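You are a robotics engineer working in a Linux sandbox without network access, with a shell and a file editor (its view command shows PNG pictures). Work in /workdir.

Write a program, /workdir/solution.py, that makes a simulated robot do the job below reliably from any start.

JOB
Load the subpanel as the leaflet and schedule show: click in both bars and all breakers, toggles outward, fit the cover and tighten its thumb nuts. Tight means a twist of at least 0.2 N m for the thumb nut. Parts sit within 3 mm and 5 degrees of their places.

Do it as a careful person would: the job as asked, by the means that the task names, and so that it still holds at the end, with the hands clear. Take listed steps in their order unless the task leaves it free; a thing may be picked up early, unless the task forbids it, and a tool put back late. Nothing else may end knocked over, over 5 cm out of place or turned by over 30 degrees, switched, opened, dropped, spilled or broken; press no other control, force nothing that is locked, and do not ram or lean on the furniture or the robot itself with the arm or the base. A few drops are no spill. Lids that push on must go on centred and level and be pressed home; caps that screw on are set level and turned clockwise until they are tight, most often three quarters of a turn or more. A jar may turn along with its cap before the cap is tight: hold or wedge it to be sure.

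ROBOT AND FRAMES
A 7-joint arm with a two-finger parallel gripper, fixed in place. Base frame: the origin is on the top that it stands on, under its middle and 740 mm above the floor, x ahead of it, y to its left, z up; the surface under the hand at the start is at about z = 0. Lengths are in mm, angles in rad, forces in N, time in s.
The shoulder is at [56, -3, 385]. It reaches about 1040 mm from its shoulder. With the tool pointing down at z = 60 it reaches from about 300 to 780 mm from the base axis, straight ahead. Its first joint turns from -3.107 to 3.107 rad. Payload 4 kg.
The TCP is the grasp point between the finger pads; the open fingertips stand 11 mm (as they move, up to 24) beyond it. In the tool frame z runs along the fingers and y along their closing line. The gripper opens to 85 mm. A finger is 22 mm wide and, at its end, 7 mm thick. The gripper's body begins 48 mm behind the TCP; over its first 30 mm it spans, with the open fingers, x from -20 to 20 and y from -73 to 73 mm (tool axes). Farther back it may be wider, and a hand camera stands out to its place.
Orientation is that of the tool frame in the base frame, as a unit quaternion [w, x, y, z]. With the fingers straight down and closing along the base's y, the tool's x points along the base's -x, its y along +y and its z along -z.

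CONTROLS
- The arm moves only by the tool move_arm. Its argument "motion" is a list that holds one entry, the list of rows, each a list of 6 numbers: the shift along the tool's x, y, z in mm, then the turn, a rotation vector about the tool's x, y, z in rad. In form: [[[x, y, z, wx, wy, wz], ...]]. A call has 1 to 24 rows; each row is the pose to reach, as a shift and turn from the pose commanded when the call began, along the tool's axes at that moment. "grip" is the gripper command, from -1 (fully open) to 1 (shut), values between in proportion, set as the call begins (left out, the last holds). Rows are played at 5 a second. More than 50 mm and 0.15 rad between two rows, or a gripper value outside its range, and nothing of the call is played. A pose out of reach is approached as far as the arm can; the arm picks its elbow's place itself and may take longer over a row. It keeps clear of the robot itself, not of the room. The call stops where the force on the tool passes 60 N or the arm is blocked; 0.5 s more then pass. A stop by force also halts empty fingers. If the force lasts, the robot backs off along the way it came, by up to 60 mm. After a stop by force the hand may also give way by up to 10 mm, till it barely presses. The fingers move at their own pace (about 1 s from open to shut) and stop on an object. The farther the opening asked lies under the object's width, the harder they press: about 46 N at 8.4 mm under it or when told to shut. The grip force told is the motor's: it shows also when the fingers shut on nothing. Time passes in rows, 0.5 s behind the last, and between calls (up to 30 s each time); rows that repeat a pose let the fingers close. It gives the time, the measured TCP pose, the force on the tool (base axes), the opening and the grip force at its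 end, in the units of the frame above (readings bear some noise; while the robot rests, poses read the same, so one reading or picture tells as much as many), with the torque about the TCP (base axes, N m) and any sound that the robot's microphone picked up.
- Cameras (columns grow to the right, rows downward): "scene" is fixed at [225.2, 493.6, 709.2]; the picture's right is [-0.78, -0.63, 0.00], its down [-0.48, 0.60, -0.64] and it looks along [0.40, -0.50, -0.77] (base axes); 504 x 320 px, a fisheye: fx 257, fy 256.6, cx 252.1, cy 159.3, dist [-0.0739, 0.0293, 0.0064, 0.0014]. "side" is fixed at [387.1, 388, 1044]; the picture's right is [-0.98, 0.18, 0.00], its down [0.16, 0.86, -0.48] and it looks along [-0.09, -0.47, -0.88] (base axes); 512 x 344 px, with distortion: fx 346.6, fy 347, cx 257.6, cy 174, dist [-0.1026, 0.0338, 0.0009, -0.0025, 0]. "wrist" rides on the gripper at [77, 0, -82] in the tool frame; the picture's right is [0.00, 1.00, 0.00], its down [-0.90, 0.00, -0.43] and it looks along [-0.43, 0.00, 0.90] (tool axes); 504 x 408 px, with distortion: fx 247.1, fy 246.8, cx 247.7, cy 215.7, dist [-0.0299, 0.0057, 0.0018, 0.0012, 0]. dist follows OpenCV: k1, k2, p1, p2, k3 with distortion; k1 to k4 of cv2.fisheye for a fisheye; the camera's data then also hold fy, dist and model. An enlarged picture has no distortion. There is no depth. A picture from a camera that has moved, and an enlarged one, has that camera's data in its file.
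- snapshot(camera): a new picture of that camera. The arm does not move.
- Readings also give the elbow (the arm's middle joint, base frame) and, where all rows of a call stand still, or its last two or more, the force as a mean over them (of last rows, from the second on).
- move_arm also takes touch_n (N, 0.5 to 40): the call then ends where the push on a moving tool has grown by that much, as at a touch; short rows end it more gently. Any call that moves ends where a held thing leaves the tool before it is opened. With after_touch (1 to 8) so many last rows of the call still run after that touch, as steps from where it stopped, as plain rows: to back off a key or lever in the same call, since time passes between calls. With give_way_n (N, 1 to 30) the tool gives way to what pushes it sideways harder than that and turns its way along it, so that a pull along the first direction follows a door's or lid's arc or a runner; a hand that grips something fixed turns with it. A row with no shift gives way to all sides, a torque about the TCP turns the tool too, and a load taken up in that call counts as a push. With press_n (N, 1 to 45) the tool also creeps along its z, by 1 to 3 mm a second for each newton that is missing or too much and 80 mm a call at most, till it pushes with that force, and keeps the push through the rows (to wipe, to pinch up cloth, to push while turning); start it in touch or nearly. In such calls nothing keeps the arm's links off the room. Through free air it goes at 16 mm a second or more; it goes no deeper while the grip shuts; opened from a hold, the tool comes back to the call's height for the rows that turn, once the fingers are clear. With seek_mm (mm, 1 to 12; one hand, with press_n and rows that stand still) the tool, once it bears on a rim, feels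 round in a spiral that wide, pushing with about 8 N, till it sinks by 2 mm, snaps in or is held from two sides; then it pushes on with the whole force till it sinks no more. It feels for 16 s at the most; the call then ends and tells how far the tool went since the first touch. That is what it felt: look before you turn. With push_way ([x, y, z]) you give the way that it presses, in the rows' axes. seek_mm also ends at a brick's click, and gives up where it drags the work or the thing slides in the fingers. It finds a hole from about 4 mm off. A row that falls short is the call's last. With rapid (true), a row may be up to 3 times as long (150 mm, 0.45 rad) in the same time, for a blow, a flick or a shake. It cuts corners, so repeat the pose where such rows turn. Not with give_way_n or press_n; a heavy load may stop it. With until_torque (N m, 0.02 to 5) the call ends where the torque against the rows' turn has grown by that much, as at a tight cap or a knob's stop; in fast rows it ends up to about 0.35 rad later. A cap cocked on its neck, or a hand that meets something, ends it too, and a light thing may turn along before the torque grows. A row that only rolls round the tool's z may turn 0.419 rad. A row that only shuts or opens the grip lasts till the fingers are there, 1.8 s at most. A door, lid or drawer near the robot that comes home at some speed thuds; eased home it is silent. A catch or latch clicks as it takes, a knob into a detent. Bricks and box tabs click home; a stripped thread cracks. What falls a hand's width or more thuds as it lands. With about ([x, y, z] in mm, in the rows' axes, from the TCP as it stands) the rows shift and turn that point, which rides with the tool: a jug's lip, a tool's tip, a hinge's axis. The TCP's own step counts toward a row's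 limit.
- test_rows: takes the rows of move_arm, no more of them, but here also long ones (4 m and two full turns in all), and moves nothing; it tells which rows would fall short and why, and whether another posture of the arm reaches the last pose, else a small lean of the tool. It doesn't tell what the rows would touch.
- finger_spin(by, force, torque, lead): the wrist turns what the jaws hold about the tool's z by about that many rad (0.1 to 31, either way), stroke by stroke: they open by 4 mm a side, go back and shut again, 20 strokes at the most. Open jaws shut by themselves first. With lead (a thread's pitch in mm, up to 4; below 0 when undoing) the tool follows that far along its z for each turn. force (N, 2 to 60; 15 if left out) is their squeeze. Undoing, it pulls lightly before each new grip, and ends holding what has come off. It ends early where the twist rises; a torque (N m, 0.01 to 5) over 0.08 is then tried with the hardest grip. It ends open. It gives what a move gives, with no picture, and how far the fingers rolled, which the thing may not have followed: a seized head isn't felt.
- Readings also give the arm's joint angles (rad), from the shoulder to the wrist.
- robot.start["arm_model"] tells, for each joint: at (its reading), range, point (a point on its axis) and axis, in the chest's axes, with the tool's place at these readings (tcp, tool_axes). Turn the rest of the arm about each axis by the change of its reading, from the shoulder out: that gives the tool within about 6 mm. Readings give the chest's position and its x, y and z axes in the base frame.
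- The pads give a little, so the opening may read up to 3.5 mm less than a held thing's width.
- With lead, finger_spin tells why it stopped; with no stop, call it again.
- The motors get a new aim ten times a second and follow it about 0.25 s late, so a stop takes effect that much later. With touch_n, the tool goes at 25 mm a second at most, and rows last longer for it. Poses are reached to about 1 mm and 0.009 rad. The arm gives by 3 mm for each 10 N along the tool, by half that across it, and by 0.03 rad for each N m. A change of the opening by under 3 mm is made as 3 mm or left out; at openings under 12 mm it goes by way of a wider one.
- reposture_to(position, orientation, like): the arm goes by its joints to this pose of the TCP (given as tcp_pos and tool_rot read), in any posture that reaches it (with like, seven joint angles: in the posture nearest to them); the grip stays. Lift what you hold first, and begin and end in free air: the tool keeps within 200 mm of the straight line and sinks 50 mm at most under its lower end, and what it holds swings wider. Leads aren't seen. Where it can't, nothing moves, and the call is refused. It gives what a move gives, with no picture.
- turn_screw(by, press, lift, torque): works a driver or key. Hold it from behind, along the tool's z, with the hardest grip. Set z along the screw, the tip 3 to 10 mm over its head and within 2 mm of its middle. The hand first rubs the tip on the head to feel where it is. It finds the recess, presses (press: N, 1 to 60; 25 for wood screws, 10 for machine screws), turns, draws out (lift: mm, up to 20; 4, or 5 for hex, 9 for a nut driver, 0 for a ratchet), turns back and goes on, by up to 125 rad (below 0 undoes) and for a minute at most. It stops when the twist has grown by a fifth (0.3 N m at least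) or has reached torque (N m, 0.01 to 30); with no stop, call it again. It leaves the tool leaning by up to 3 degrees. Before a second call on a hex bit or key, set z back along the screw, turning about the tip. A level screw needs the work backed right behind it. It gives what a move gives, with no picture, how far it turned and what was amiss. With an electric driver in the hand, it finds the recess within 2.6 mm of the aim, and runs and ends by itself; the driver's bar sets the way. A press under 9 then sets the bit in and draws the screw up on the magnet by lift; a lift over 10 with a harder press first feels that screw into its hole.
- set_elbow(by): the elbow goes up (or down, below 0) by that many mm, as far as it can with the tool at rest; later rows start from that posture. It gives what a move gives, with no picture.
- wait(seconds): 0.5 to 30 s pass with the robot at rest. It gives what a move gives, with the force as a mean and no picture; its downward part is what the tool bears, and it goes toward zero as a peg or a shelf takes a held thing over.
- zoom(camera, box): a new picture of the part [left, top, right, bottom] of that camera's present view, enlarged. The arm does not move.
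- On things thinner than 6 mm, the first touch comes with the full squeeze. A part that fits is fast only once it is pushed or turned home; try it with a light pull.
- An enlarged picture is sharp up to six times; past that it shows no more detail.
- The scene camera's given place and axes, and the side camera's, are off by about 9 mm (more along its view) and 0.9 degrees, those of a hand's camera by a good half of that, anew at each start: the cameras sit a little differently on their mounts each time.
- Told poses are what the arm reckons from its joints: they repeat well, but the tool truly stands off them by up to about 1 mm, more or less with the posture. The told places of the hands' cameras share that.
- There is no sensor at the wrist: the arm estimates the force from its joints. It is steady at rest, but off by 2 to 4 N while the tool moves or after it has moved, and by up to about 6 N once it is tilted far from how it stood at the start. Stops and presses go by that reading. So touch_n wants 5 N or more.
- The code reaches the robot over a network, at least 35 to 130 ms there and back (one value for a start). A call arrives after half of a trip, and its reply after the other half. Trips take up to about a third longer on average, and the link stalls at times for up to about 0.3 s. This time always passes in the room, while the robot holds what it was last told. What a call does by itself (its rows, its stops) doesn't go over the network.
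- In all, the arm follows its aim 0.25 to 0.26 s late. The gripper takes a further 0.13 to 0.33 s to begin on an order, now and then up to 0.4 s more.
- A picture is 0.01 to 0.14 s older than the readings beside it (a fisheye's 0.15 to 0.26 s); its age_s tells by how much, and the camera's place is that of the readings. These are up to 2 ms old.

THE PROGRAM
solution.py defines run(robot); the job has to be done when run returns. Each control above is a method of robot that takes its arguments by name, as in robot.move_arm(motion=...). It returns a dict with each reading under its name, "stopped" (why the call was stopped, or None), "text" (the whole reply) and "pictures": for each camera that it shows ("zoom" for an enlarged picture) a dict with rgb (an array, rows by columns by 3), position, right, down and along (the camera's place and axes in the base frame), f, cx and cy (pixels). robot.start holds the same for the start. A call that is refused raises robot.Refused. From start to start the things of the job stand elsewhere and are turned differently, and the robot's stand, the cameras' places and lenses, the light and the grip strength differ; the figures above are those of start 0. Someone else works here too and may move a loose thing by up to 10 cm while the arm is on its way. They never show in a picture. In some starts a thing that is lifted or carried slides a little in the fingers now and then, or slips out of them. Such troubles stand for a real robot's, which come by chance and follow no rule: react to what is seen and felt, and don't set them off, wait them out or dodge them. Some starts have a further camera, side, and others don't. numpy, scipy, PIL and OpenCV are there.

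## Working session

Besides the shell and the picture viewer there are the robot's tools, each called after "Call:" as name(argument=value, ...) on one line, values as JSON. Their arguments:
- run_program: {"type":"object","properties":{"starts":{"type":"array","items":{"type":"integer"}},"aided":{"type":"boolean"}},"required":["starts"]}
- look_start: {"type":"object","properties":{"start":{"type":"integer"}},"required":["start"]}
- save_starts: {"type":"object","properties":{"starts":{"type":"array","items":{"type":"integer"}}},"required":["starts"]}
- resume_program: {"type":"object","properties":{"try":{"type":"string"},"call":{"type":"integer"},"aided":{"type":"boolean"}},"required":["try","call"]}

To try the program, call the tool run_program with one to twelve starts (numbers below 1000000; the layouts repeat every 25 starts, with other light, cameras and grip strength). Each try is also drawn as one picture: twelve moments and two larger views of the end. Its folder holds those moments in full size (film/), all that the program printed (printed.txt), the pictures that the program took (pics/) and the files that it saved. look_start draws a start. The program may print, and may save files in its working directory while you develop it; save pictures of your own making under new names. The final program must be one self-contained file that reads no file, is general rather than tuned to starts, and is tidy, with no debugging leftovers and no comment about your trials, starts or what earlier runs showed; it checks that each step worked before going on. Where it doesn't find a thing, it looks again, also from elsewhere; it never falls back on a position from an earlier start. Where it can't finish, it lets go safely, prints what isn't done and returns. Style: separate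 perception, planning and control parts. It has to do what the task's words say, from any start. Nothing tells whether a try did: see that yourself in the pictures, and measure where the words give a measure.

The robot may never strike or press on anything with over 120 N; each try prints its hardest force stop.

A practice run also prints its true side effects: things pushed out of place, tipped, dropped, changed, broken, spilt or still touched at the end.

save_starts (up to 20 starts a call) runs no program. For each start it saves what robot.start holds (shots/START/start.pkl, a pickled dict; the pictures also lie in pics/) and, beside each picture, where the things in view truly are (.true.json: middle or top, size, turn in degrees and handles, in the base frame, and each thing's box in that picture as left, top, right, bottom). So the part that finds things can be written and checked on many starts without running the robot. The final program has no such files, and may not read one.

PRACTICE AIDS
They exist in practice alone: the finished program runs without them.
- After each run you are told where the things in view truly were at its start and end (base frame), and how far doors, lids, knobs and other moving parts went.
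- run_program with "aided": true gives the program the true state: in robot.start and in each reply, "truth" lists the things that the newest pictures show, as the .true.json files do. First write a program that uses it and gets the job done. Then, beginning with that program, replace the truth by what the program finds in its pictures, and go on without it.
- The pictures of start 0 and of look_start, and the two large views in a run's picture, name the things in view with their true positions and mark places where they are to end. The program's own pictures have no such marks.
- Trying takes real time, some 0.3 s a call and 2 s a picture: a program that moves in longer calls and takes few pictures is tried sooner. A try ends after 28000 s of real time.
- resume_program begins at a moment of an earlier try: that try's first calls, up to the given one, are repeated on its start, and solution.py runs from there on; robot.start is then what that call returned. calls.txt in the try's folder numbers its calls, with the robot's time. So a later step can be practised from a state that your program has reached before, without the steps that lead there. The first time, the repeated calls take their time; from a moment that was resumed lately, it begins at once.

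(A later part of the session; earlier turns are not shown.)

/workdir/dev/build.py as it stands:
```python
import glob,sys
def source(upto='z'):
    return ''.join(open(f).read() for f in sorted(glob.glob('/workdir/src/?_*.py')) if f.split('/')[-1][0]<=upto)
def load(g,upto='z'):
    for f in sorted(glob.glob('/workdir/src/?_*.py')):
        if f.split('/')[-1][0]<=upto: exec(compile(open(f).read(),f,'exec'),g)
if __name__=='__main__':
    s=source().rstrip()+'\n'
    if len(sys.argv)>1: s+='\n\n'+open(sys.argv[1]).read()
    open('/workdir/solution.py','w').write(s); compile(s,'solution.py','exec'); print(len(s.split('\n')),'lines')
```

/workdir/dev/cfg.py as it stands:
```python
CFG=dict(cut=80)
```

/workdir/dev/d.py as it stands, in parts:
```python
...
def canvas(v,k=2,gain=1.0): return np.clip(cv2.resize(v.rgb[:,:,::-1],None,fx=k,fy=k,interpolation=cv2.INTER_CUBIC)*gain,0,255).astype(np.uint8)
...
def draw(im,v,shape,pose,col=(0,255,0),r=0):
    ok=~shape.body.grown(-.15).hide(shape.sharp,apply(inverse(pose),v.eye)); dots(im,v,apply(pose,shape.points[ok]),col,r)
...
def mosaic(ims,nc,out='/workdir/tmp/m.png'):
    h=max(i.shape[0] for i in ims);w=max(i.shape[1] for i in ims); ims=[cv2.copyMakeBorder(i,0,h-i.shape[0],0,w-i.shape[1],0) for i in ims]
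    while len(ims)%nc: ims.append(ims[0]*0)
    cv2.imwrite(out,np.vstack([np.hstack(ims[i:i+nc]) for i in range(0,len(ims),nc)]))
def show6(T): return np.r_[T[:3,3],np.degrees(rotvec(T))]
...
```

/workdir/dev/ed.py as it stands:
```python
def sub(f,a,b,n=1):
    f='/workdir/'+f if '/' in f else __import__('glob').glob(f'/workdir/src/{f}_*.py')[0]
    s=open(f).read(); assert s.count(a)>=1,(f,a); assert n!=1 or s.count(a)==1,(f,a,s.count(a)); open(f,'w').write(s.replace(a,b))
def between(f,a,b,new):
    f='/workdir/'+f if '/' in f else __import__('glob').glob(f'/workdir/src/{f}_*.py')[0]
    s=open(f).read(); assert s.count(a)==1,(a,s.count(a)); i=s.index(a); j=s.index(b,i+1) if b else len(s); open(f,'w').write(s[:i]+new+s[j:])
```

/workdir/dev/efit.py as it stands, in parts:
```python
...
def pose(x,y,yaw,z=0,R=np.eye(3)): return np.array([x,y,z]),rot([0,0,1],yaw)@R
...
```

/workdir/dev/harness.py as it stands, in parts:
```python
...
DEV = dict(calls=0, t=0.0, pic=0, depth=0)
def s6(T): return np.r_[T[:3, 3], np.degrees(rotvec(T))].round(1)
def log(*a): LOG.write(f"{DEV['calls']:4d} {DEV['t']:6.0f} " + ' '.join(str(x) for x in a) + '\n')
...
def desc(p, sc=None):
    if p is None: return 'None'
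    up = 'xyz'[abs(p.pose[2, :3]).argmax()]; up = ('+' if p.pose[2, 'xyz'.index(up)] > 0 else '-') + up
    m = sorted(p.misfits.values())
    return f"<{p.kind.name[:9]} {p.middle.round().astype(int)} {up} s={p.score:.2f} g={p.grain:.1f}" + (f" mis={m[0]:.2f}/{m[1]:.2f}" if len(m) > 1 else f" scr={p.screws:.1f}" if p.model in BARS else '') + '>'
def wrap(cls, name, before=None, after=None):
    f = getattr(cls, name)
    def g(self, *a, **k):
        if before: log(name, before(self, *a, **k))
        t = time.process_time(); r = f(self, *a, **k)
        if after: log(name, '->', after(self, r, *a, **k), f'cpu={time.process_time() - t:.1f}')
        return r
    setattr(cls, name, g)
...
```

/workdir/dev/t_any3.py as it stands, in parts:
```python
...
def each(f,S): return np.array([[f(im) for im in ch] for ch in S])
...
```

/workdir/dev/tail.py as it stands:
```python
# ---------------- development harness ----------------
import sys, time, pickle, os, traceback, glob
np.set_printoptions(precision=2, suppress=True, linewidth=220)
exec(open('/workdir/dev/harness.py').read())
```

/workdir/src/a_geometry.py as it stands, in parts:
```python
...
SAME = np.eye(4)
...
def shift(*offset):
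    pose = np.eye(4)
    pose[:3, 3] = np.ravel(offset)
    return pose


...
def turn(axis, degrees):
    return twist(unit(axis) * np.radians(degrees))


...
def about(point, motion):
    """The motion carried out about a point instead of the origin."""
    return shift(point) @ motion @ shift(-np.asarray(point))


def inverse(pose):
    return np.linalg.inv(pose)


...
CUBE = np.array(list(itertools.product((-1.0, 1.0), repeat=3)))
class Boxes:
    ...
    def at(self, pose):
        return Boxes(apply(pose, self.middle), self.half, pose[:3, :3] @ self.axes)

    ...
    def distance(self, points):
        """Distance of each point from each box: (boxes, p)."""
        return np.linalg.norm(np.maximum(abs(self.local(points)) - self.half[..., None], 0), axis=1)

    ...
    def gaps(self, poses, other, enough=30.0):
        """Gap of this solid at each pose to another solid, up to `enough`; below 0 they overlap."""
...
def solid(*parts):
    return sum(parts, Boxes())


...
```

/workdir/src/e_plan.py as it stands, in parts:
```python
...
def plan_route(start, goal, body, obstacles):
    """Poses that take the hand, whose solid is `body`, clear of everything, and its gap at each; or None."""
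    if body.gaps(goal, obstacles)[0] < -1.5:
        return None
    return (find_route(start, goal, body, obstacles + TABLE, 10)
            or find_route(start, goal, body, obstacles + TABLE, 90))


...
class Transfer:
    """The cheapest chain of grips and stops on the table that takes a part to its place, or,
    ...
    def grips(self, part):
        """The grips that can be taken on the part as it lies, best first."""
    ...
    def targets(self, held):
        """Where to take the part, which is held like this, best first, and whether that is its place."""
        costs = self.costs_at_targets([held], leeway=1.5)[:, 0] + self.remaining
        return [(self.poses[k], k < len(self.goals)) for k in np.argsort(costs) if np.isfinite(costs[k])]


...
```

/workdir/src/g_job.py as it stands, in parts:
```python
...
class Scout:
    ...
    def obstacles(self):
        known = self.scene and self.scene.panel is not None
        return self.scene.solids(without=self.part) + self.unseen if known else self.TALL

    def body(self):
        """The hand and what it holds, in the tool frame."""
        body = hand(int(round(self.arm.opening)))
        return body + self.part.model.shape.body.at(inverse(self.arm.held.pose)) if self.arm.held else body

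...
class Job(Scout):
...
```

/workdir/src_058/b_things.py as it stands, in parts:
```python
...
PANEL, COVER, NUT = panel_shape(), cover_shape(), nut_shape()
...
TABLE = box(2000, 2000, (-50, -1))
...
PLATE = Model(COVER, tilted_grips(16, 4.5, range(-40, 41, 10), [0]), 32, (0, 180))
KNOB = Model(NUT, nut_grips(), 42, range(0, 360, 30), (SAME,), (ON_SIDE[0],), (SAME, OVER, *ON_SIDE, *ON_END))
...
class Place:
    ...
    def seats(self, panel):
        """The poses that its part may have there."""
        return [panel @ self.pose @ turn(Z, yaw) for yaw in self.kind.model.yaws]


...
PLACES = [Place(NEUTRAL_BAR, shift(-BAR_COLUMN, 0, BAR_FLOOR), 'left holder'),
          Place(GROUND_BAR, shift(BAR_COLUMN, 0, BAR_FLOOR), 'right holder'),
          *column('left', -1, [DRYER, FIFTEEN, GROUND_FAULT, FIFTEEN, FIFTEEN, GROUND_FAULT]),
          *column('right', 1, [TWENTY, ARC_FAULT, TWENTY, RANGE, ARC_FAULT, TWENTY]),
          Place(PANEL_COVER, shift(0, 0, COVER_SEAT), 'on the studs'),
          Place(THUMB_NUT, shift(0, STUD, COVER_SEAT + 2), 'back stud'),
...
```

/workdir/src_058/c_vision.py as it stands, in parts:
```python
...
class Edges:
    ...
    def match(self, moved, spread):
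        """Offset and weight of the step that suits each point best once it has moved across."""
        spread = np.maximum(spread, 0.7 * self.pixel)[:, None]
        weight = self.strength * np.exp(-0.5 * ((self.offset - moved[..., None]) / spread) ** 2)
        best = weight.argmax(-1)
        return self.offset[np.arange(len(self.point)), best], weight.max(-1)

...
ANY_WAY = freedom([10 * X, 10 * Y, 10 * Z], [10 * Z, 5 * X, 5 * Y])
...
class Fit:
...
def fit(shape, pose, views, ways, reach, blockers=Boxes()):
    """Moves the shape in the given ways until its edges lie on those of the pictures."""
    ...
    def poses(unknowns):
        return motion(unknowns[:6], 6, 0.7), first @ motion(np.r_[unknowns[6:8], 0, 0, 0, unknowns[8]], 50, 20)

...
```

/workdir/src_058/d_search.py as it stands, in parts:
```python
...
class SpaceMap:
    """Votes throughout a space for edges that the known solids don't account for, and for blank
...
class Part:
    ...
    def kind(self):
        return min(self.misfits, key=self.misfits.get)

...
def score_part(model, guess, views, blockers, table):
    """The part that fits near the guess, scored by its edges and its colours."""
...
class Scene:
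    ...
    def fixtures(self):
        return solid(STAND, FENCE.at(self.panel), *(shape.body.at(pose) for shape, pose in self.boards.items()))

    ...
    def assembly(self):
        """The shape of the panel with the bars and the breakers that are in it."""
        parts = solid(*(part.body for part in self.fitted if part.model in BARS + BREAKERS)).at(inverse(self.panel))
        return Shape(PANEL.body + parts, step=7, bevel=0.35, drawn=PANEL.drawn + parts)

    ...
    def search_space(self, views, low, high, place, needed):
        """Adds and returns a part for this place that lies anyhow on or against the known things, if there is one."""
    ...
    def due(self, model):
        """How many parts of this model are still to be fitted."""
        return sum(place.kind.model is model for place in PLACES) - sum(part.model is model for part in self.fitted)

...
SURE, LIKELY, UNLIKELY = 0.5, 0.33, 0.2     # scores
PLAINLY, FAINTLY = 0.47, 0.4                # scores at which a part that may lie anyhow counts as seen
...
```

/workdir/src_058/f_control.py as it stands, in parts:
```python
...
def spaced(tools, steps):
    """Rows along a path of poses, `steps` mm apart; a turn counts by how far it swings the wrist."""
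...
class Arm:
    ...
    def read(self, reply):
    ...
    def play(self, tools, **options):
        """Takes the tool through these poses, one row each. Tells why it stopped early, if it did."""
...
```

View /workdir/tmp/m.png

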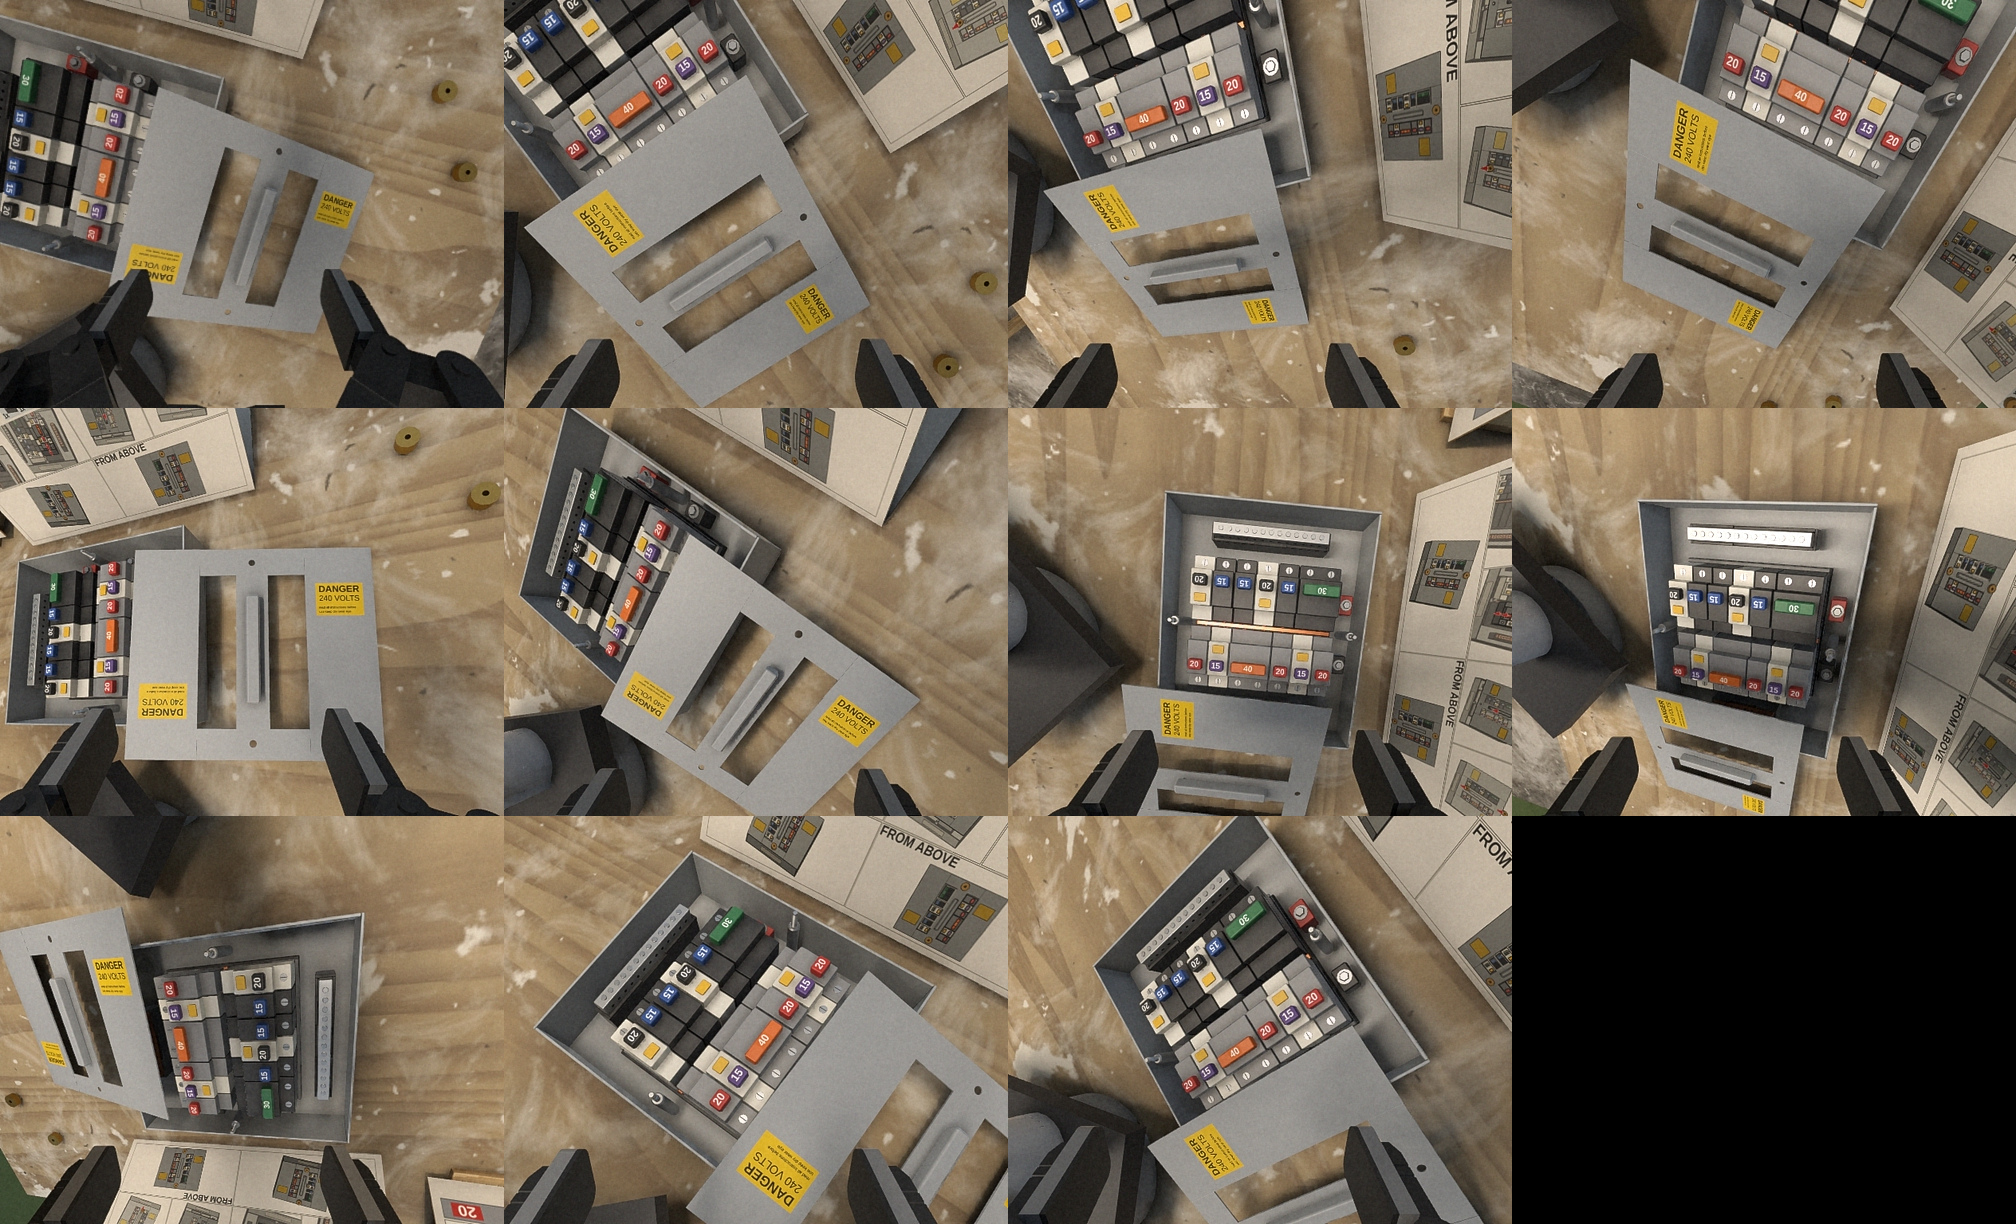

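```bash
cd /workdir && grep -l "cover, on the studs: it slipped" runs/*/log.txt | while read f; do echo $f $(grep -c "" $f) $(grep "cover, on the studs: it slipped" $f | awk '{print $1}') '|' $(awk '/cover, on the studs: it slipped/{f=1} f&&/fit rummage|pick_up <cover|inspect <cover/{printf "%s:%s ",$1,$3=="fit"?"rum":$3 $5 $6 $7 $8 $9 $10}' $f | cut -c1-260); done; sed -n 260,300p src/b_things.py; grep -n "^def fit\b" -A75 src/c_vision.py | head -130
```

```text
runs/046_start363/log.txt 1578 862 | 876:rum 876:inspect[296-1029]+zs=0.80 879:pick_up[296-1029]+zs=0.75
runs/060_start457/log.txt 1846 867 | 882:rum 892:rum 981:inspect[307-1469]+zs=0.34 1044:rum 1044:pick_up[297-14426]-zs=0.88 1062:rum 1072:rum 1072:inspect[299-15210]+zs=0.80 1075:pick_up[299-15210]+zs=0.74
runs/060_start461/log.txt 1635 850 | 866:rum 877:rum 1015:rum

ON_SIDE, ON_END, OVER = (turn(X, 90), turn(X, -90)), (turn(Y, 90), turn(Y, -90)), turn(X, 180)
ONE_POLE, TWO_POLE = (Model(shape, breaker_grips(shape), 76, (0,), (SAME, *ON_SIDE), ON_END, (SAME, *ON_SIDE))
                      for shape in (SINGLE, DOUBLE))
LONG, SHORT = (Model(shape, bar_grips(shape), 45, (0, 180), (SAME, turn(Y, 90)), (),
                     (SAME, turn(Y, 90), turn(Y, -90), turn(X, 90), turn(X, -90))) for shape in (LONG_BAR, SHORT_BAR))
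PLATE = Model(COVER, tilted_grips(16, 4.5, range(-40, 41, 10), [0]), 32, (0, 180))
KNOB = Model(NUT, nut_grips(), 42, range(0, 360, 30), (SAME,), (ON_SIDE[0],), (SAME, OVER, *ON_SIDE, *ON_END))
BREAKERS, BARS = (ONE_POLE, TWO_POLE), (LONG, SHORT)
MODELS = (PLATE, *BREAKERS, *BARS, KNOB)


@dataclass(eq=False)
class Kind:
    """A kind of part. Breakers differ in how light the body is against the table, and in the
    toggle's shade against the body."""
    name: str
    model: Model
    lightness: float = None
    toggle: tuple = None


DRYER = Kind('dryer breaker', TWO_POLE, -0.55, (0.12, -0.05, 0.3))
RANGE = Kind('range breaker', TWO_POLE, 0.13, (-0.32, 0.97, -0.04))
FIFTEEN = Kind('15 A breaker', ONE_POLE, -0.55, (0.21, -0.49, -0.08))
TWENTY = Kind('20 A breaker', ONE_POLE, 0.13, (-0.45, 0.74, -0.29))
GROUND_FAULT = Kind('ground fault breaker', ONE_POLE, 0.5, (-1.3, 0.0, 0.0))
ARC_FAULT = Kind('arc fault breaker', ONE_POLE, 0.5, (-0.76, -0.14, -0.23))
NEUTRAL_BAR, GROUND_BAR = Kind('neutral bar', LONG), Kind('ground bar', SHORT)
PANEL_COVER, THUMB_NUT = Kind('cover', PLATE), Kind('thumb nut', KNOB)
KINDS = [DRYER, RANGE, FIFTEEN, TWENTY, GROUND_FAULT, ARC_FAULT, NEUTRAL_BAR, GROUND_BAR, PANEL_COVER, THUMB_NUT]


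@dataclass(eq=False)
class Place:
    """Where a part belongs, in the panel's frame."""
    kind: Kind
    pose: np.ndarray
    where: str

    def seats(self, panel):
185:def fit(shape, pose, views, ways, reach, blockers=Boxes()):
186-    """Moves the shape in the given ways until its edges lie on those of the pictures."""
187-    result, total = Fit(pose), np.zeros(ways.shape[1])
188-    for window in [reach] + [w for w in (3.0, 1.2) if w < reach]:
189-        found = [find_edges(shape, result.pose, view, 1.3 * window, blockers) for view in views]
190-        if not any(found):
191-            return Fit(result.pose)
192-        edges = Edges.joined([part for part in found if part])
193-        pivot = apply(result.pose, shape.middle)
194-        slopes = edges.slopes(pivot) @ ways
195-        start, spread = scan(edges, slopes, window) if window == reach > 1.5 else (None, window / 3)
196-        change = settle(edges, slopes, spread, start, total)
197-        total += change
198-        motion = ways @ change
199-        matched = edges.match(slopes @ change, 0.4)[1]
200-        result = Fit(shift(motion[:3]) @ about(pivot, twist(motion[3:])) @ result.pose, matched.mean(),
201-                     len(slopes) / shape.outline.sum(), (matched - 0.3) @ edges.length)
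202-    return result
203-
204-
205-def fit_in_hand(shape, grip, was_up, view, blockers):
206-    """Where a part lies between the pads, and whether it has slid there. Unless it has, its slant and
207-    its height along `was_up` (in its own frame) are known from the table that it was taken off."""
208-    pose, closing = view.tool @ inverse(grip.pose), view.tool[:3, 1]
209-    up = pose[:3, :3] @ was_up
210-    level = np.cross(closing, up)
211-    unmoved = fit(shape, pose, [view], freedom([2 * level, 0.6 * up, 0.5 * closing],
212-                                               [0.15 * closing, 0.3 * up, 0.15 * level]), 4, blockers)
213-    ways = freedom([2 * level, 2 * up, 0.5 * closing], [2.5 * closing, 0.4 * up, 0.4 * level])
214-    pinch = apply(view.tool, (fingertip(grip.width) - 7) * Z)
215-    guesses = [shift(-drop * unit(Z - closing * closing[2])) @ about(pinch, turn(closing, angle)) @ pose
216-               for drop in range(0, 36, 5) for angle in np.r_[-45:46:7.5]]
217-    fits = [fit(shape, guess, [view], ways, 4, blockers) for guess in guesses
218-            if shape.body.at(guess).distance(pinch[None]).min() < 9]
219-    moved = max(fits, key=lambda each: each.weight, default=unmoved)
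220-    distance, angle = difference(moved.pose @ shift(shape.middle), unmoved.pose @ shift(shape.middle))
221-    slid = moved.weight > (1.35 if distance > 3 or angle > 7 else 2.2) * unmoved.weight + 20
222-    return moved if slid else unmoved, slid
223-
224-
225-def sight_panel(guess, view, reach):
226-    """The panel as one picture shows it, within `reach` of the guess and either way round. Its slots
227-    repeat, so the fit begins at many places, and the best of these go on."""
228-    steps, fits = np.arange(-reach, reach + 1, 20), []
229-    starts = [guess @ shift(x, y, 0) for x, y in itertools.product(steps, steps)]
230-    for ways, window, keep in ((FLAT, 12, 5), (ANY_WAY, 6, 4), (ANY_WAY, 4, 1)):
231-        fits = sorted((fit(PANEL, start, [view], ways, window) for start in starts), key=lambda each: -each.weight)
232-        starts = [shift(depth * unit(view.eye - guess[:3, 3])) @ each.pose @ turn(Z, yaw)
233-                  for each in fits[:keep] for depth in (-12, 0, 12) for yaw in (0, 180)]
234-    return fits[0]
235-
236-
237-def calibrate(sightings):
238-    """How the camera sits on its mount, and where the panel stands, from pictures of the panel, each with
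239-    its pose in the camera's frame. At each the arm may have been a little off its readings."""
240-    def motion(values, usual_shift, usual_turn):
241-        return shift(usual_shift * values[:3]) @ twist(np.radians(usual_turn) * values[3:])
242-
243-    def poses(unknowns):
244-        return motion(unknowns[:6], 6, 0.7), first @ motion(np.r_[unknowns[6:8], 0, 0, 0, unknowns[8]], 50, 20)
245-
246-    def errors(unknowns):
247-        (mount, panel), rows = poses(unknowns), [unknowns]
248-        for (view, seen), slip in zip(sightings, unknowns[9:].reshape(-1, 6)):
249-            there = apply(seen, marks)
250-            due = apply(inverse(view.told @ motion(slip, 0.5, 0.06) @ mount) @ panel, marks)
251-            framed = view.frames(apply(view.pose, there))
252-            rows.append((due * there[:, 2:] / due[:, 2:] - there)[framed, :2].ravel() / 0.3)
253-        return np.concatenate(rows)
254-
255-    marks = (PANEL_HULL + box(84, 90, (4, 20)) + box(40, 40, (14, 20))).corners()
256-    first = flattened(sightings[0][0].pose @ sightings[0][1])
257-    return poses(least_squares(errors, np.zeros(9 + 6 * len(sightings)), loss='soft_l1', f_scale=2).x)
258-
259-
```

```bash
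cd /workdir && cat > tmp/c461b.py <<'E'
import sys; sys.path.insert(0,'/workdir/dev'); from d import *
for run,a,b,guess in (('060_start461',858,866,shift(90,-336,45)@turn(Z,-137)@turn(Y,17)),('060_start457',874,882,shift(299,-152,3)@turn(Z,-90))):
    vs=RVS(run,a,b); sc=vs[0].scene; print([v.n for v in vs],[desc(p) for p in sc.loose])
    solids=sc.solids()
    best=max((fit(COVER,fit(COVER,guess@shift(dx,dy,dz)@turn(Y,t)@turn(Z,y),vs,ANY_WAY,12,solids).pose,vs,ANY_WAY,3,solids) for dx in (-10,0,10) for dy in (0,) for dz in (0,10) for t in (-5,0,5) for y in (-8,0,8)),key=lambda f:f.weight)
    print(show6(best.pose),best.score,best.seen,best.weight,'gap',COVER.body.gaps(best.pose,solids+TABLE),'tilt',np.degrees(np.arccos(best.pose[2,2])))
    pickle.dump(best.pose,open(f'tmp/cover_{run}.pkl','wb'))
    mosaic([ (lambda im:(draw(im,v,COVER,best.pose),im)[1])(canvas(v,1)) for v in vs],5,f'/workdir/tmp/m_{run}.png')
E
python tmp/c461b.py; python -c "
import cv2,numpy as np
cv2.imwrite('/workdir/tmp/m.png',np.vstack([cv2.imread('/workdir/tmp/m_060_start461.png')[:,:1512],cv2.imread('/workdir/tmp/m_060_start457.png')[:,:1512]]))"; grep -E "^ *86[678] " runs/060_start457/log.txt | cut -c1-150
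```

```text
[858, 860, 862, 864, 866] ['<thumb nut [  16 -627    8] +z s=0.75 g=1.8>', '<thumb nut [ 125 -645    8] +z s=0.82 g=1.8>', '<thumb nut [  71 -452   13] +y s=0.81 g=1.4>']
[  92.19 -334.91   42.69   19.76    8.47 -136.32] 0.7993664107360621 3.532 5379.690569784878 gap [-12.93] tilt 16.72643007691703
[874, 876, 878, 880, 882] ['<thumb nut [ 455 -221    8] +z s=0.79 g=0.9>', '<thumb nut [ 453 -343    8] +z s=0.76 g=1.0>', '<thumb nut [ 33 512  13] +y s=0.51 g=0.4>', '<thumb nut [ 372 -236   13] +y s=0.52 g=1.4>']
[ 297.38 -143.46   23.9    10.88    5.    -90.06] 0.35750750036839074 3.122 574.0657359628785 gap [-14.54] tilt 10.771451677160956
 866   1803    . 21 p [331.1 -96.4 142.2] F [0.1 0.8 0.2] Tz 0.06 op 0.0 q [-0.5  0.6 -0.3  2.2  0.4  0.6 -0.1] el 736 stopped in row 10: the held thi
 867   1804    . wait seconds=0.5 p [331.3 -96.3 142.1] F [0.1 0.5 0.7] Tz 0.05 op 0.0 q [-0.5  0.6 -0.3  2.2  0.4  0.6 -0.1] el 735
 867   1804 SETBACK it slipped out of the fingers
 867   1804 PRINT cover, on the studs: it slipped out of the fingers; trying again
 867   1804 recover 
 868   1805    . 1 grip=0.53 p [331.2 -96.3 142.1] F [0.  0.5 0.7] Tz 0.05 op 20.0 q [-0.5  0.6 -0.3  2.2  0.4  0.6 -0.1] el 735
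```

View /workdir/tmp/m.png

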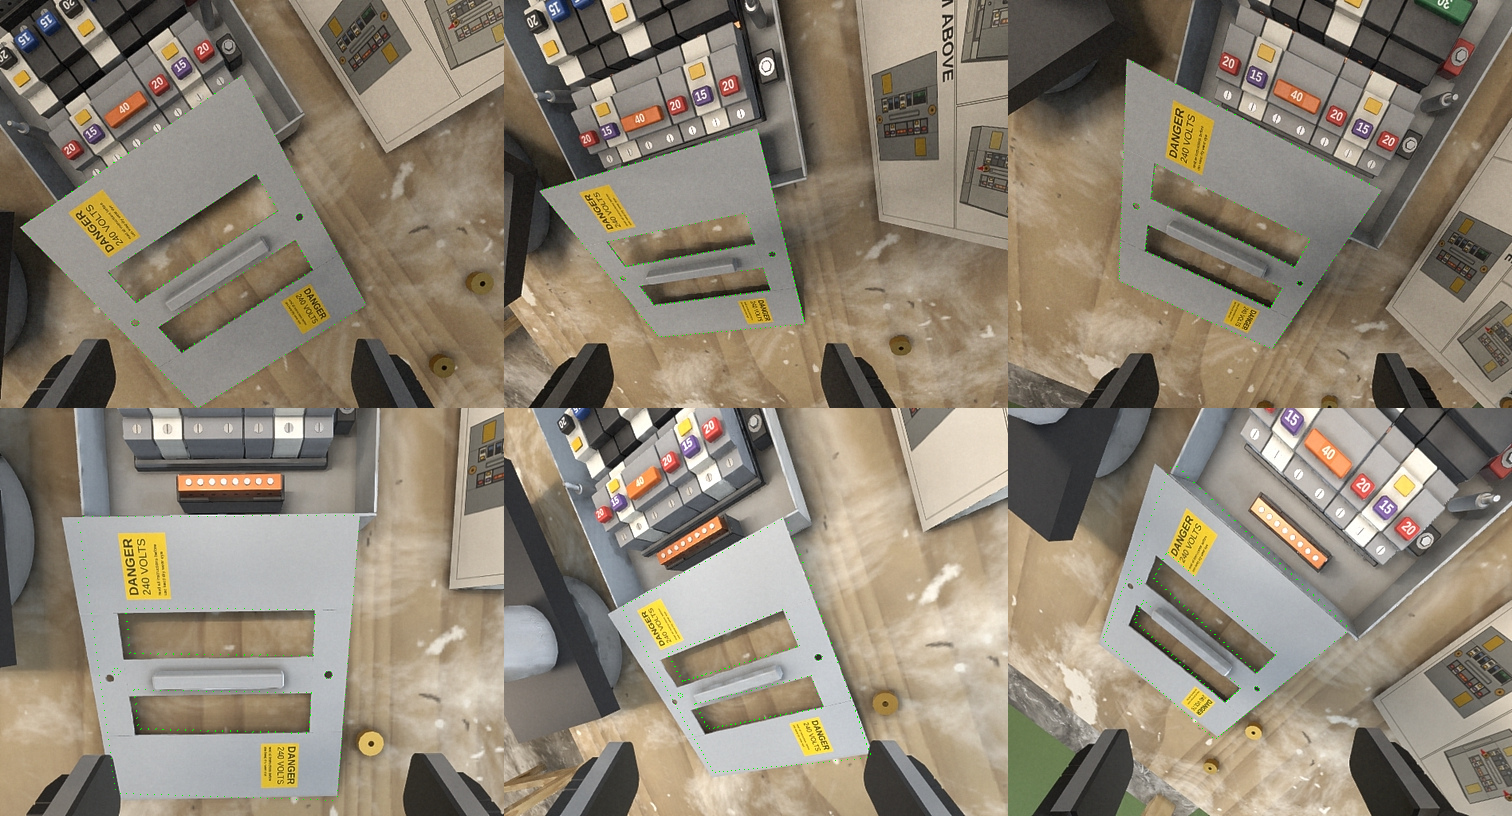

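```bash
cd /workdir && cat > tmp/ed3.py <<'E'
exec(open('/workdir/dev/ed.py').read())
between('d', "    def search_space(self, views, low, high, place, needed):", "    def due(self, model):", '''    def search_space(self, views, low, high, place, needed):
        """Adds and returns a part for this place that lies anyhow on or against the known things, if there is one.
        The cover is taken to lie handle up, and nuts don't count against it, for its labels can pass for them."""
        def refit(pose):
            return fit(shape, fit(shape, pose, views, ANY_WAY, 5, solids).pose, views, ANY_WAY, 3, solids)

        def rests(poses, leeway):
            upright = (poses[..., 2, 2] > 0) | (model is not PLATE)
            return upright & (abs(shape.body.gaps(poses, solids + TABLE)) < leeway)

        model, shape = place.kind.model, place.kind.model.shape
        solids = self.solids(*(part for part in self.loose if part.model is KNOB and model is PLATE))
        solids = solids[solids.distance((low + high)[None] / 2)[:, 0] < np.linalg.norm(high - low)]
        space = SpaceMap(views, self.table, low, high, max(3.0, shape.radius / 25), solids)
        guesses = np.array(space.match(shape)[:3000])
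        guesses = [*guesses[rests(guesses, 8)][:120], *place.seats(self.panel)[:2]]
        fits = sorted(map(refit, guesses), key=lambda each: -each.weight)[:10]
        fits += [refit(each.pose @ about(shape.middle, turn(axis, 180))) for each in fits for axis in (X, Y, Z)]
        found = max((each for each in fits if rests(each.pose, 3.5)), key=lambda each: each.weight, default=Fit(SAME))
        if found.score > needed and (part := score_part(model, found.pose, views, solids, self.table)).score > UNLIKELY:
            self.loose = [other for other in self.loose if part.body.gaps(SAME, other.body)[0] > -5] + [part]
            return part
        return None

''')
E
grep -n "solids(" src/*.py | grep -v "solids()" | cut -c1-170
```

```text
src/d_search.py:323:    def solids(self, without=None, with_panel=True):
src/d_search.py:378:            blockers = self.solids(without=part)
src/e_plan.py:298:    room = scene.solids(without=part).distance(spots + 10 * Z).min(0)
src/e_plan.py:320:    obstacles, body, shut = scene.solids(without=part), part.body, hand(0)
src/e_plan.py:349:        self.model, self.obstacles = part.model, scene.solids(without=part)
src/g_job.py:21:        return self.scene.solids(without=self.part) + self.unseen if known else self.TALL
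src/g_job.py:55:                                  self.obstacles(), self.scene.solids(without=without)))
src/g_job.py:164:                if judge(other.model, other.pose, views, scene.solids(without=other), scene.table).score < LIKELY:
src/g_job.py:202:        cramped = min(grip_costs(part.pose, part.model.grips, self.scene.solids(without=part)).min(), 5)
src/g_job.py:309:        shape, others = part.model.shape, self.scene.solids(without=part)
src/g_job.py:352:        return fit_in_hand(shape, arm.held, part.pose[2, :3], self.view, self.scene.solids(without=part))
src/g_job.py:437:        costs = grip_costs(part.pose, grips, self.scene.solids(without=part), True)[0]
src/g_job.py:487:        grip, length = plan_strokes(self.nut, self.scene.solids(without=part))
```

```bash
cd /workdir && sed -i 's/solids = self.solids(\*(part for part in self.loose if part.model is KNOB and model is PLATE))/solids = self.solids(without=KNOB if model is PLATE else None)/' tmp/ed3.py && cat >> tmp/ed3.py <<'E'
between('d', "    def solids(self, without=None, with_panel=True):", "    def assembly(self):", '''    def solids(self, without=None):
        """Everything that is known to be there; `without` is a part, or a model for all of its parts."""
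        parts = [part.body for part in self.loose + self.fitted if without not in (part, part.model)]
        return solid(self.fixtures(), *parts, PANEL.body.at(self.panel))

''')
E
python tmp/ed3.py && cat > tmp/c461c.py <<'E'
import sys; sys.path.insert(0,'/workdir/dev'); from d import *
for run,a,b,spot in (('060_start461',858,866,(153,-356,0)),('060_start457',874,882,(331,-96,0)),('060_start461',868,877,(277,-206,0)),('060_start457',883,892,(309,139,0))):
    vs=RVS(run,a,b); sc=vs[0].scene
    space=np.array(spot)+40*Z+CUBE*[150,150,40]; t=time.time()
    p=sc.search_space(vs,space.min(0),space.max(0),PLACES[14],FAINTLY)
    print(run,len(vs),desc(p),p and (show6(p.pose),p.lodged),[desc(q) for q in sc.loose],round(time.time()-t))
    if p:
        tr=Transfer(sc,p,None); print('  grips',len(tr.grips(p)))
E
python tmp/c461c.py
```

```text
060_start461 5 <cover [  90 -337   51] +z s=0.80 g=1.1> (array([  92.2 , -334.9 ,   42.69,    6.75,  -15.74,   42.17]), np.True_) ['<thumb nut [  16 -627    8] +z s=0.75 g=1.8>', '<thumb nut [ 125 -645    8] +z s=0.82 g=1.8>', '<cover [  90 -337   51] +z s=0.80 g=1.1>'] 39
  grips 387
060_start457 5 <cover [ 297 -148   42] +z s=0.85 g=1.0> (array([ 296.71, -145.61,   33.17,   10.29,   10.59,  -88.84]), np.True_) ['<thumb nut [ 455 -221    8] +z s=0.79 g=0.9>', '<thumb nut [ 453 -343    8] +z s=0.76 g=1.0>', '<thumb nut [ 33 512  13] +y s=0.51 g=0.4>', '<cover [ 297 -148   42] +z s=0.85 g=1.0>'] 40
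  grips 358
060_start461 5 <cover [ 277 -207   73] +z s=0.51 g=0.9> (array([ 277.19, -206.86,   63.78,    0.55,    0.2 , -135.67]), np.True_) ['<thumb nut [  16 -627    8] +z s=0.75 g=1.8>', '<thumb nut [ 125 -645    8] +z s=0.82 g=1.8>', '<thumb nut [  71 -452   13] +y s=0.81 g=1.4>', '<cover [ 277 -207   73] +z s=0.51 g=0.9>'] 47
  grips 55
060_start457 5 None None ['<thumb nut [ 455 -221    8] +z s=0.79 g=0.9>', '<thumb nut [ 453 -343    8] +z s=0.76 g=1.0>', '<thumb nut [ 33 512  13] +y s=0.51 g=0.4>', '<thumb nut [ 372 -236   13] +y s=0.52 g=1.4>'] 43
```

```bash
cd /workdir && ls dev/; for f in dev/x_drop*.py; do echo "== $f"; cat $f | head -30; done; for s in 452 453 454 455 458 459 461 463; do grep "fill ===== 14" runs/060_start$s/log.txt; done
```

```text
__pycache__
anom.py
ba.py
build.py
cfg.py
d.py
drops.py
ed.py
efit.py
g_br.py
g_br2.py
g_c.py
g_c2.py
g_pan2.py
g_panel.py
geo.py
harness.py
kin0.py
layouts.py
lg.sh
lib.py
low.sh
mos.py
nuts.sh
nutstat.py
nutstat2.py
pcal.py
presses.py
probe_tail.py
seatstat.py
seatstat2.py
slips.py
t1.py
t2.py
t_any.py
t_any2.py
t_any3.py
t_b.py
t_b2.py
t_b3.py
t_b4.py
t_big.py
t_board.py
t_cal.py
t_cal2.py
t_col.py
t_cov.py
t_drop.py
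t_fail.py
t_fail2.py
t_hand.py
t_id.py
t_inst.py
t_j.py
t_lg.py
t_lg2.py
t_mem.py
t_miss.py
t_nut.py
t_nut2.py
t_plan.py
t_ring.py
t_route.py
t_scene.py
t_skew.py
t_skew2.py
t_small.py
t_sp.py
t_sp2.py
t_sv.py
t_true.py
t_truth.py
t_vote.py
t_where.py
t_x.py
tail.py
tri.py
v_hold.py
v_miss.py
v_ov.py
x1.py
x_at.py
x_drop.py
x_drop2.py
x_drop3.py
x_flip.py
x_nut.py
x_tight.py
== dev/x_drop.py
# dev hook: after n places, drop parts into the panel and photograph them
import os
_rng = np.random.default_rng()
_N = {100: 0, 101: 2, 102: 3, 103: 5, 105: 7, 106: 9}
def _drop_run(self, place):
    k = PLACES.index(place); n = DEV.setdefault('n', None)
    if n is None:
        key = int(abs(self.scene.panel[0, 3]) * 10) ; n = DEV['n'] = CFG['fill'].pop(0) if False else None
    return k
_complete = Job.complete
def _claim():
    for i, n in enumerate(CFG['fills']):
        try: os.close(os.open(f"/workdir/tmp/claim_{CFG['tag']}_{i}", os.O_CREAT | os.O_EXCL)); return n
        except FileExistsError: pass
    return 4
def complete(self, place):
    k = PLACES.index(place)
    if 'n' not in DEV: DEV['n'] = _claim(); log('FILL', DEV['n'])
    if k < DEV['n']: return _complete(self, place)
    if k >= min(DEV['n'] + 4, 14): raise Missing('dev stop')
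    arm, panel = self.arm, self.scene.panel
    self.unseen = box(150, 130, (0, 120)).at(panel) if k > DEV['n'] else Boxes()
    try:
        part = self.find(place.kind); self.pick_up(part, Transfer(self.scene, part, None))
        goals = []
        while len(goals) < 10:
            T = shift(apply(panel, [_rng.uniform(-120, 120), _rng.uniform(-100, 100), _rng.uniform(170, 220)])) @ turn(Z, _rng.uniform(0, 360)) @ turn(X, _rng.uniform(0, 40)) @ DOWN
            if Posture(T).room[0] > 5: goals.append(T)
        self.go_to_first(goals); log('DROP', part.kind.name, (inverse(panel) @ arm.tool)[:3, 3].round())
        arm.set_fingers(FULL_OPENING); self.scene.loose.remove(part); self.part = None
== dev/x_drop2.py
# dev hook: let parts fall over the panel as a slip would, and leave the rest to the job
_rng = np.random.default_rng()
_hover = Job.hover
def hover(self, transfer):
    r = _hover(self, transfer); k = DEV['step']; arm = self.arm
    if 'drops' not in DEV: DEV['drops'] = sorted(_rng.choice(CFG['among'], CFG['count'], replace=False).tolist()); log('DROPS', DEV['drops'])
    if r[1] and k in DEV['drops']:
        DEV['drops'].remove(k); panel = self.scene.panel; goals = []
        while len(goals) < 10:
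            T = shift(apply(panel, [_rng.uniform(-130, 130), _rng.uniform(-110, 110), _rng.uniform(130, 170)])) @ turn(Z, _rng.uniform(0, 360)) @ turn(X, _rng.uniform(0, 30)) @ DOWN
            if Posture(T).room[0] > 5: goals.append(T)
        self.go_to_first(goals); log('DROP', self.part.kind.name, (inverse(panel) @ arm.tool)[:3, 3].round())
        arm.robot.move_arm(motion=[[[0] * 6]], grip=-1.0); arm.robot.move_arm(motion=[[[0] * 6]], grip=1.0)
        arm.play([arm.aim])
    return r
Job.hover = hover
wrap(Scout, 'rummage', lambda s, m, spot, n: (spot.round(), n), lambda s, r, *a: (desc(r), r and r.lodged))
wrap(Job, 'look_for_fallen', lambda s: '', lambda s, r: len(s.astray))
== dev/x_drop3.py
# dev hook: let parts fall right over their place
_click = Job.click_in
def click_in(self, target, panel):
    k = DEV['step']; arm = self.arm; h = CFG['heights'].pop(k, None)
    if h is not None:
        arm.settle(shift(76 * Z) @ target @ arm.held.pose); arm.settle(shift(h * Z) @ target @ arm.held.pose); log('DROP', h)
        held = arm.held; arm.set_fingers(held.opening(True)); arm.slide(shift(60 * Z) @ arm.aim); arm.set_fingers(0); arm.held = held
        arm.play([arm.aim])
    return _click(self, target, panel)
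Job.click_in = click_in
wrap(Scout, 'rummage', lambda s, m, spot, n: (spot.round(), n), lambda s, r, *a: (desc(r), r and r.lodged))
wrap(Job, 'look_for_fallen', lambda s: '', lambda s, r: len(s.astray))
wrap(Job, 'press_again', lambda s, p, n: desc(p), lambda s, r, *a: r)
 953   1870 fill ===== 14 cover on the studs
 717   1464 fill ===== 14 cover on the studs
 767   1554 fill ===== 14 cover on the studs
 710   1471 fill ===== 14 cover on the studs
 813   1690 fill ===== 14 cover on the studs
 716   1438 fill ===== 14 cover on the studs
 836   1648 fill ===== 14 cover on the studs
 706   1436 fill ===== 14 cover on the studs
```

```bash
cd /workdir && cat > dev/x_dropcover.py <<'E'
# dev hook: let the cover fall somewhere on its way, again and again
_rng = np.random.default_rng(CFG['seed'])
_hover = Job.hover; Job.ATTEMPTS = 40
def hover(self, transfer):
    arm = self.arm
    if self.part.model is PLATE and transfer.goals and DEV.get('drops', 0) < CFG['drops'] and transfer.targets(arm.held)[0][1]:
        DEV['drops'] = DEV.get('drops', 0) + 1
        goal = shift(32 * Z) @ transfer.targets(arm.held)[0][0] @ arm.held.pose
        route = plan_route(arm.tool, goal, self.body(), self.obstacles())
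        tools = np.vstack([t for t, g in route]); away = np.linalg.norm(tools[:, :2, 3] - goal[:2, 3], axis=1)
        k = max(int(np.argmax(away <= _rng.uniform(*CFG.get('away', (0, 270))))), 2)
        arm.play(spaced([arm.aim, *tools[1:k + 1]], 30))
        log('DROP', DEV['drops'], s6(inverse(self.scene.panel) @ arm.tool @ inverse(arm.held.pose)))
        arm.robot.move_arm(motion=[[[0] * 6]], grip=0.3); arm.robot.move_arm(motion=[[[0, 0, -30, 0, 0, 0]]]); arm.robot.move_arm(motion=[[[0] * 6]], grip=1.0)
        arm.aim = arm.aim @ shift(-30 * Z)
        arm.play([arm.aim])
    return _hover(self, transfer)
Job.hover = hover
wrap(Scout, 'rummage', lambda s, m, spot, n: (spot.round(), n), lambda s, r, *a: (desc(r), r and (r.lodged, s6(inverse(s.scene.panel) @ r.pose))))
wrap(Job, 'look_for_fallen', lambda s: '', lambda s, r: len(s.astray))
E
echo "CFG=dict(cut=80,resume=[('060_start461',14)],stop=15,extra='/workdir/dev/x_dropcover.py',seed=1,drops=7)" > dev/cfg.py
python - <<'E'
exec(open('/workdir/dev/ed.py').read())
sub('d', "        if found.score > needed and (part :=", "        needed += 0.2 * (model is PLATE)       # the bare panel has the same outline\n        if found.score > needed and (part :=")
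E
python dev/build.py dev/tail.py
```

```text
2463 lines
```

Call:
resume_program(try="060_start461", call=836)

```text
start 461: the program ran to its end; ended at 2429 s after 367 calls; force stops 0; side effects: none; picture: runs/061_start461/film.png
truly, at the start (base frame, mm): subpanel middle [276.0, -207.0, 42.0], turned -135.0 degrees; panel cover middle [-36.0, -392.0, 9.0], turned -147.0 degrees; neutral bar middle [175.0, -499.0, 7.0], turned 124.0 degrees; ground bar middle [260.0, -666.0, 7.0], turned -18.0 degrees; dryer breaker middle [557.0, -29.0, 34.0], turned -132.0 degrees; fifteen amp breaker middle [672.0, -26.0, 12.0], turned 47.0 degrees; ground fault breaker middle [498.0, 13.0, 12.0], turned 48.0 degrees; fifteen amp breaker middle [493.0, -124.0, 12.0], turned 137.0 degrees; fifteen amp breaker middle [524.0, 162.0, 12.0], turned 3.0 degrees; ground fault breaker middle [183.0, 114.0, 12.0], turned -1.0 degrees; twenty amp breaker middle [373.0, 338.0, 12.0], turned 6.0 degrees; arc fault breaker middle [299.0, 110.0, 34.0], turned -140.0 degrees; twenty amp breaker middle [449.0, 241.0, 12.0], turned 160.0 degrees; range breaker middle [637.0, 103.0, 25.0], turned 33.0 degrees; arc fault breaker middle [353.0, 202.0, 12.0], turned 120.0 degrees; twenty amp breaker middle [366.0, -10.0, 12.0], turned 141.0 degrees
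truly, at the end (base frame, mm): subpanel middle [280.0, -204.0, 42.0], turned -134.0 degrees; panel cover middle [281.0, -204.0, 75.0], turned -134.0 degrees; neutral bar middle [358.0, -122.0, 47.0], turned -134.0 degrees; ground bar middle [202.0, -285.0, 47.0], turned -134.0 degrees; dryer breaker middle [355.0, -218.0, 48.0], turned -134.0 degrees; fifteen amp breaker middle [272.0, -139.0, 48.0], turned -134.0 degrees; ground fault breaker middle [309.0, -174.0, 48.0], turned -134.0 degrees; fifteen amp breaker middle [291.0, -156.0, 48.0], turned -134.0 degrees; fifteen amp breaker middle [327.0, -191.0, 48.0], turned -134.0 degrees; ground fault breaker middle [254.0, -121.0, 48.0], turned -134.0 degrees; twenty amp breaker middle [197.0, -181.0, 48.0], turned -134.0 degrees; arc fault breaker middle [215.0, -199.0, 48.0], turned -134.0 degrees; twenty amp breaker middle [270.0, -251.0, 48.0], turned -134.0 degrees; range breaker middle [242.0, -225.0, 48.0], turned -134.0 degrees; arc fault breaker middle [288.0, -269.0, 48.0], turned -134.0 degrees; twenty amp breaker middle [307.0, -286.0, 48.0], turned -134.0 degrees
cover, on the studs: it slipped out of the fingers; trying again
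cover, on the studs: it slipped out of the fingers; trying again
cover, on the studs: it slipped out of the fingers; trying again
cover, on the studs: it slipped out of the fingers; trying again
cover, on the studs: it slipped out of the fingers; trying again
cover, on the studs: it slipped out of the fingers; trying again
cover, on the studs: it slipped out of the fingers; trying again
Stopped: dev stop. Not done: thumb nut (back stud); thumb nut (front stud)
step 15 t=2429 real=774
```

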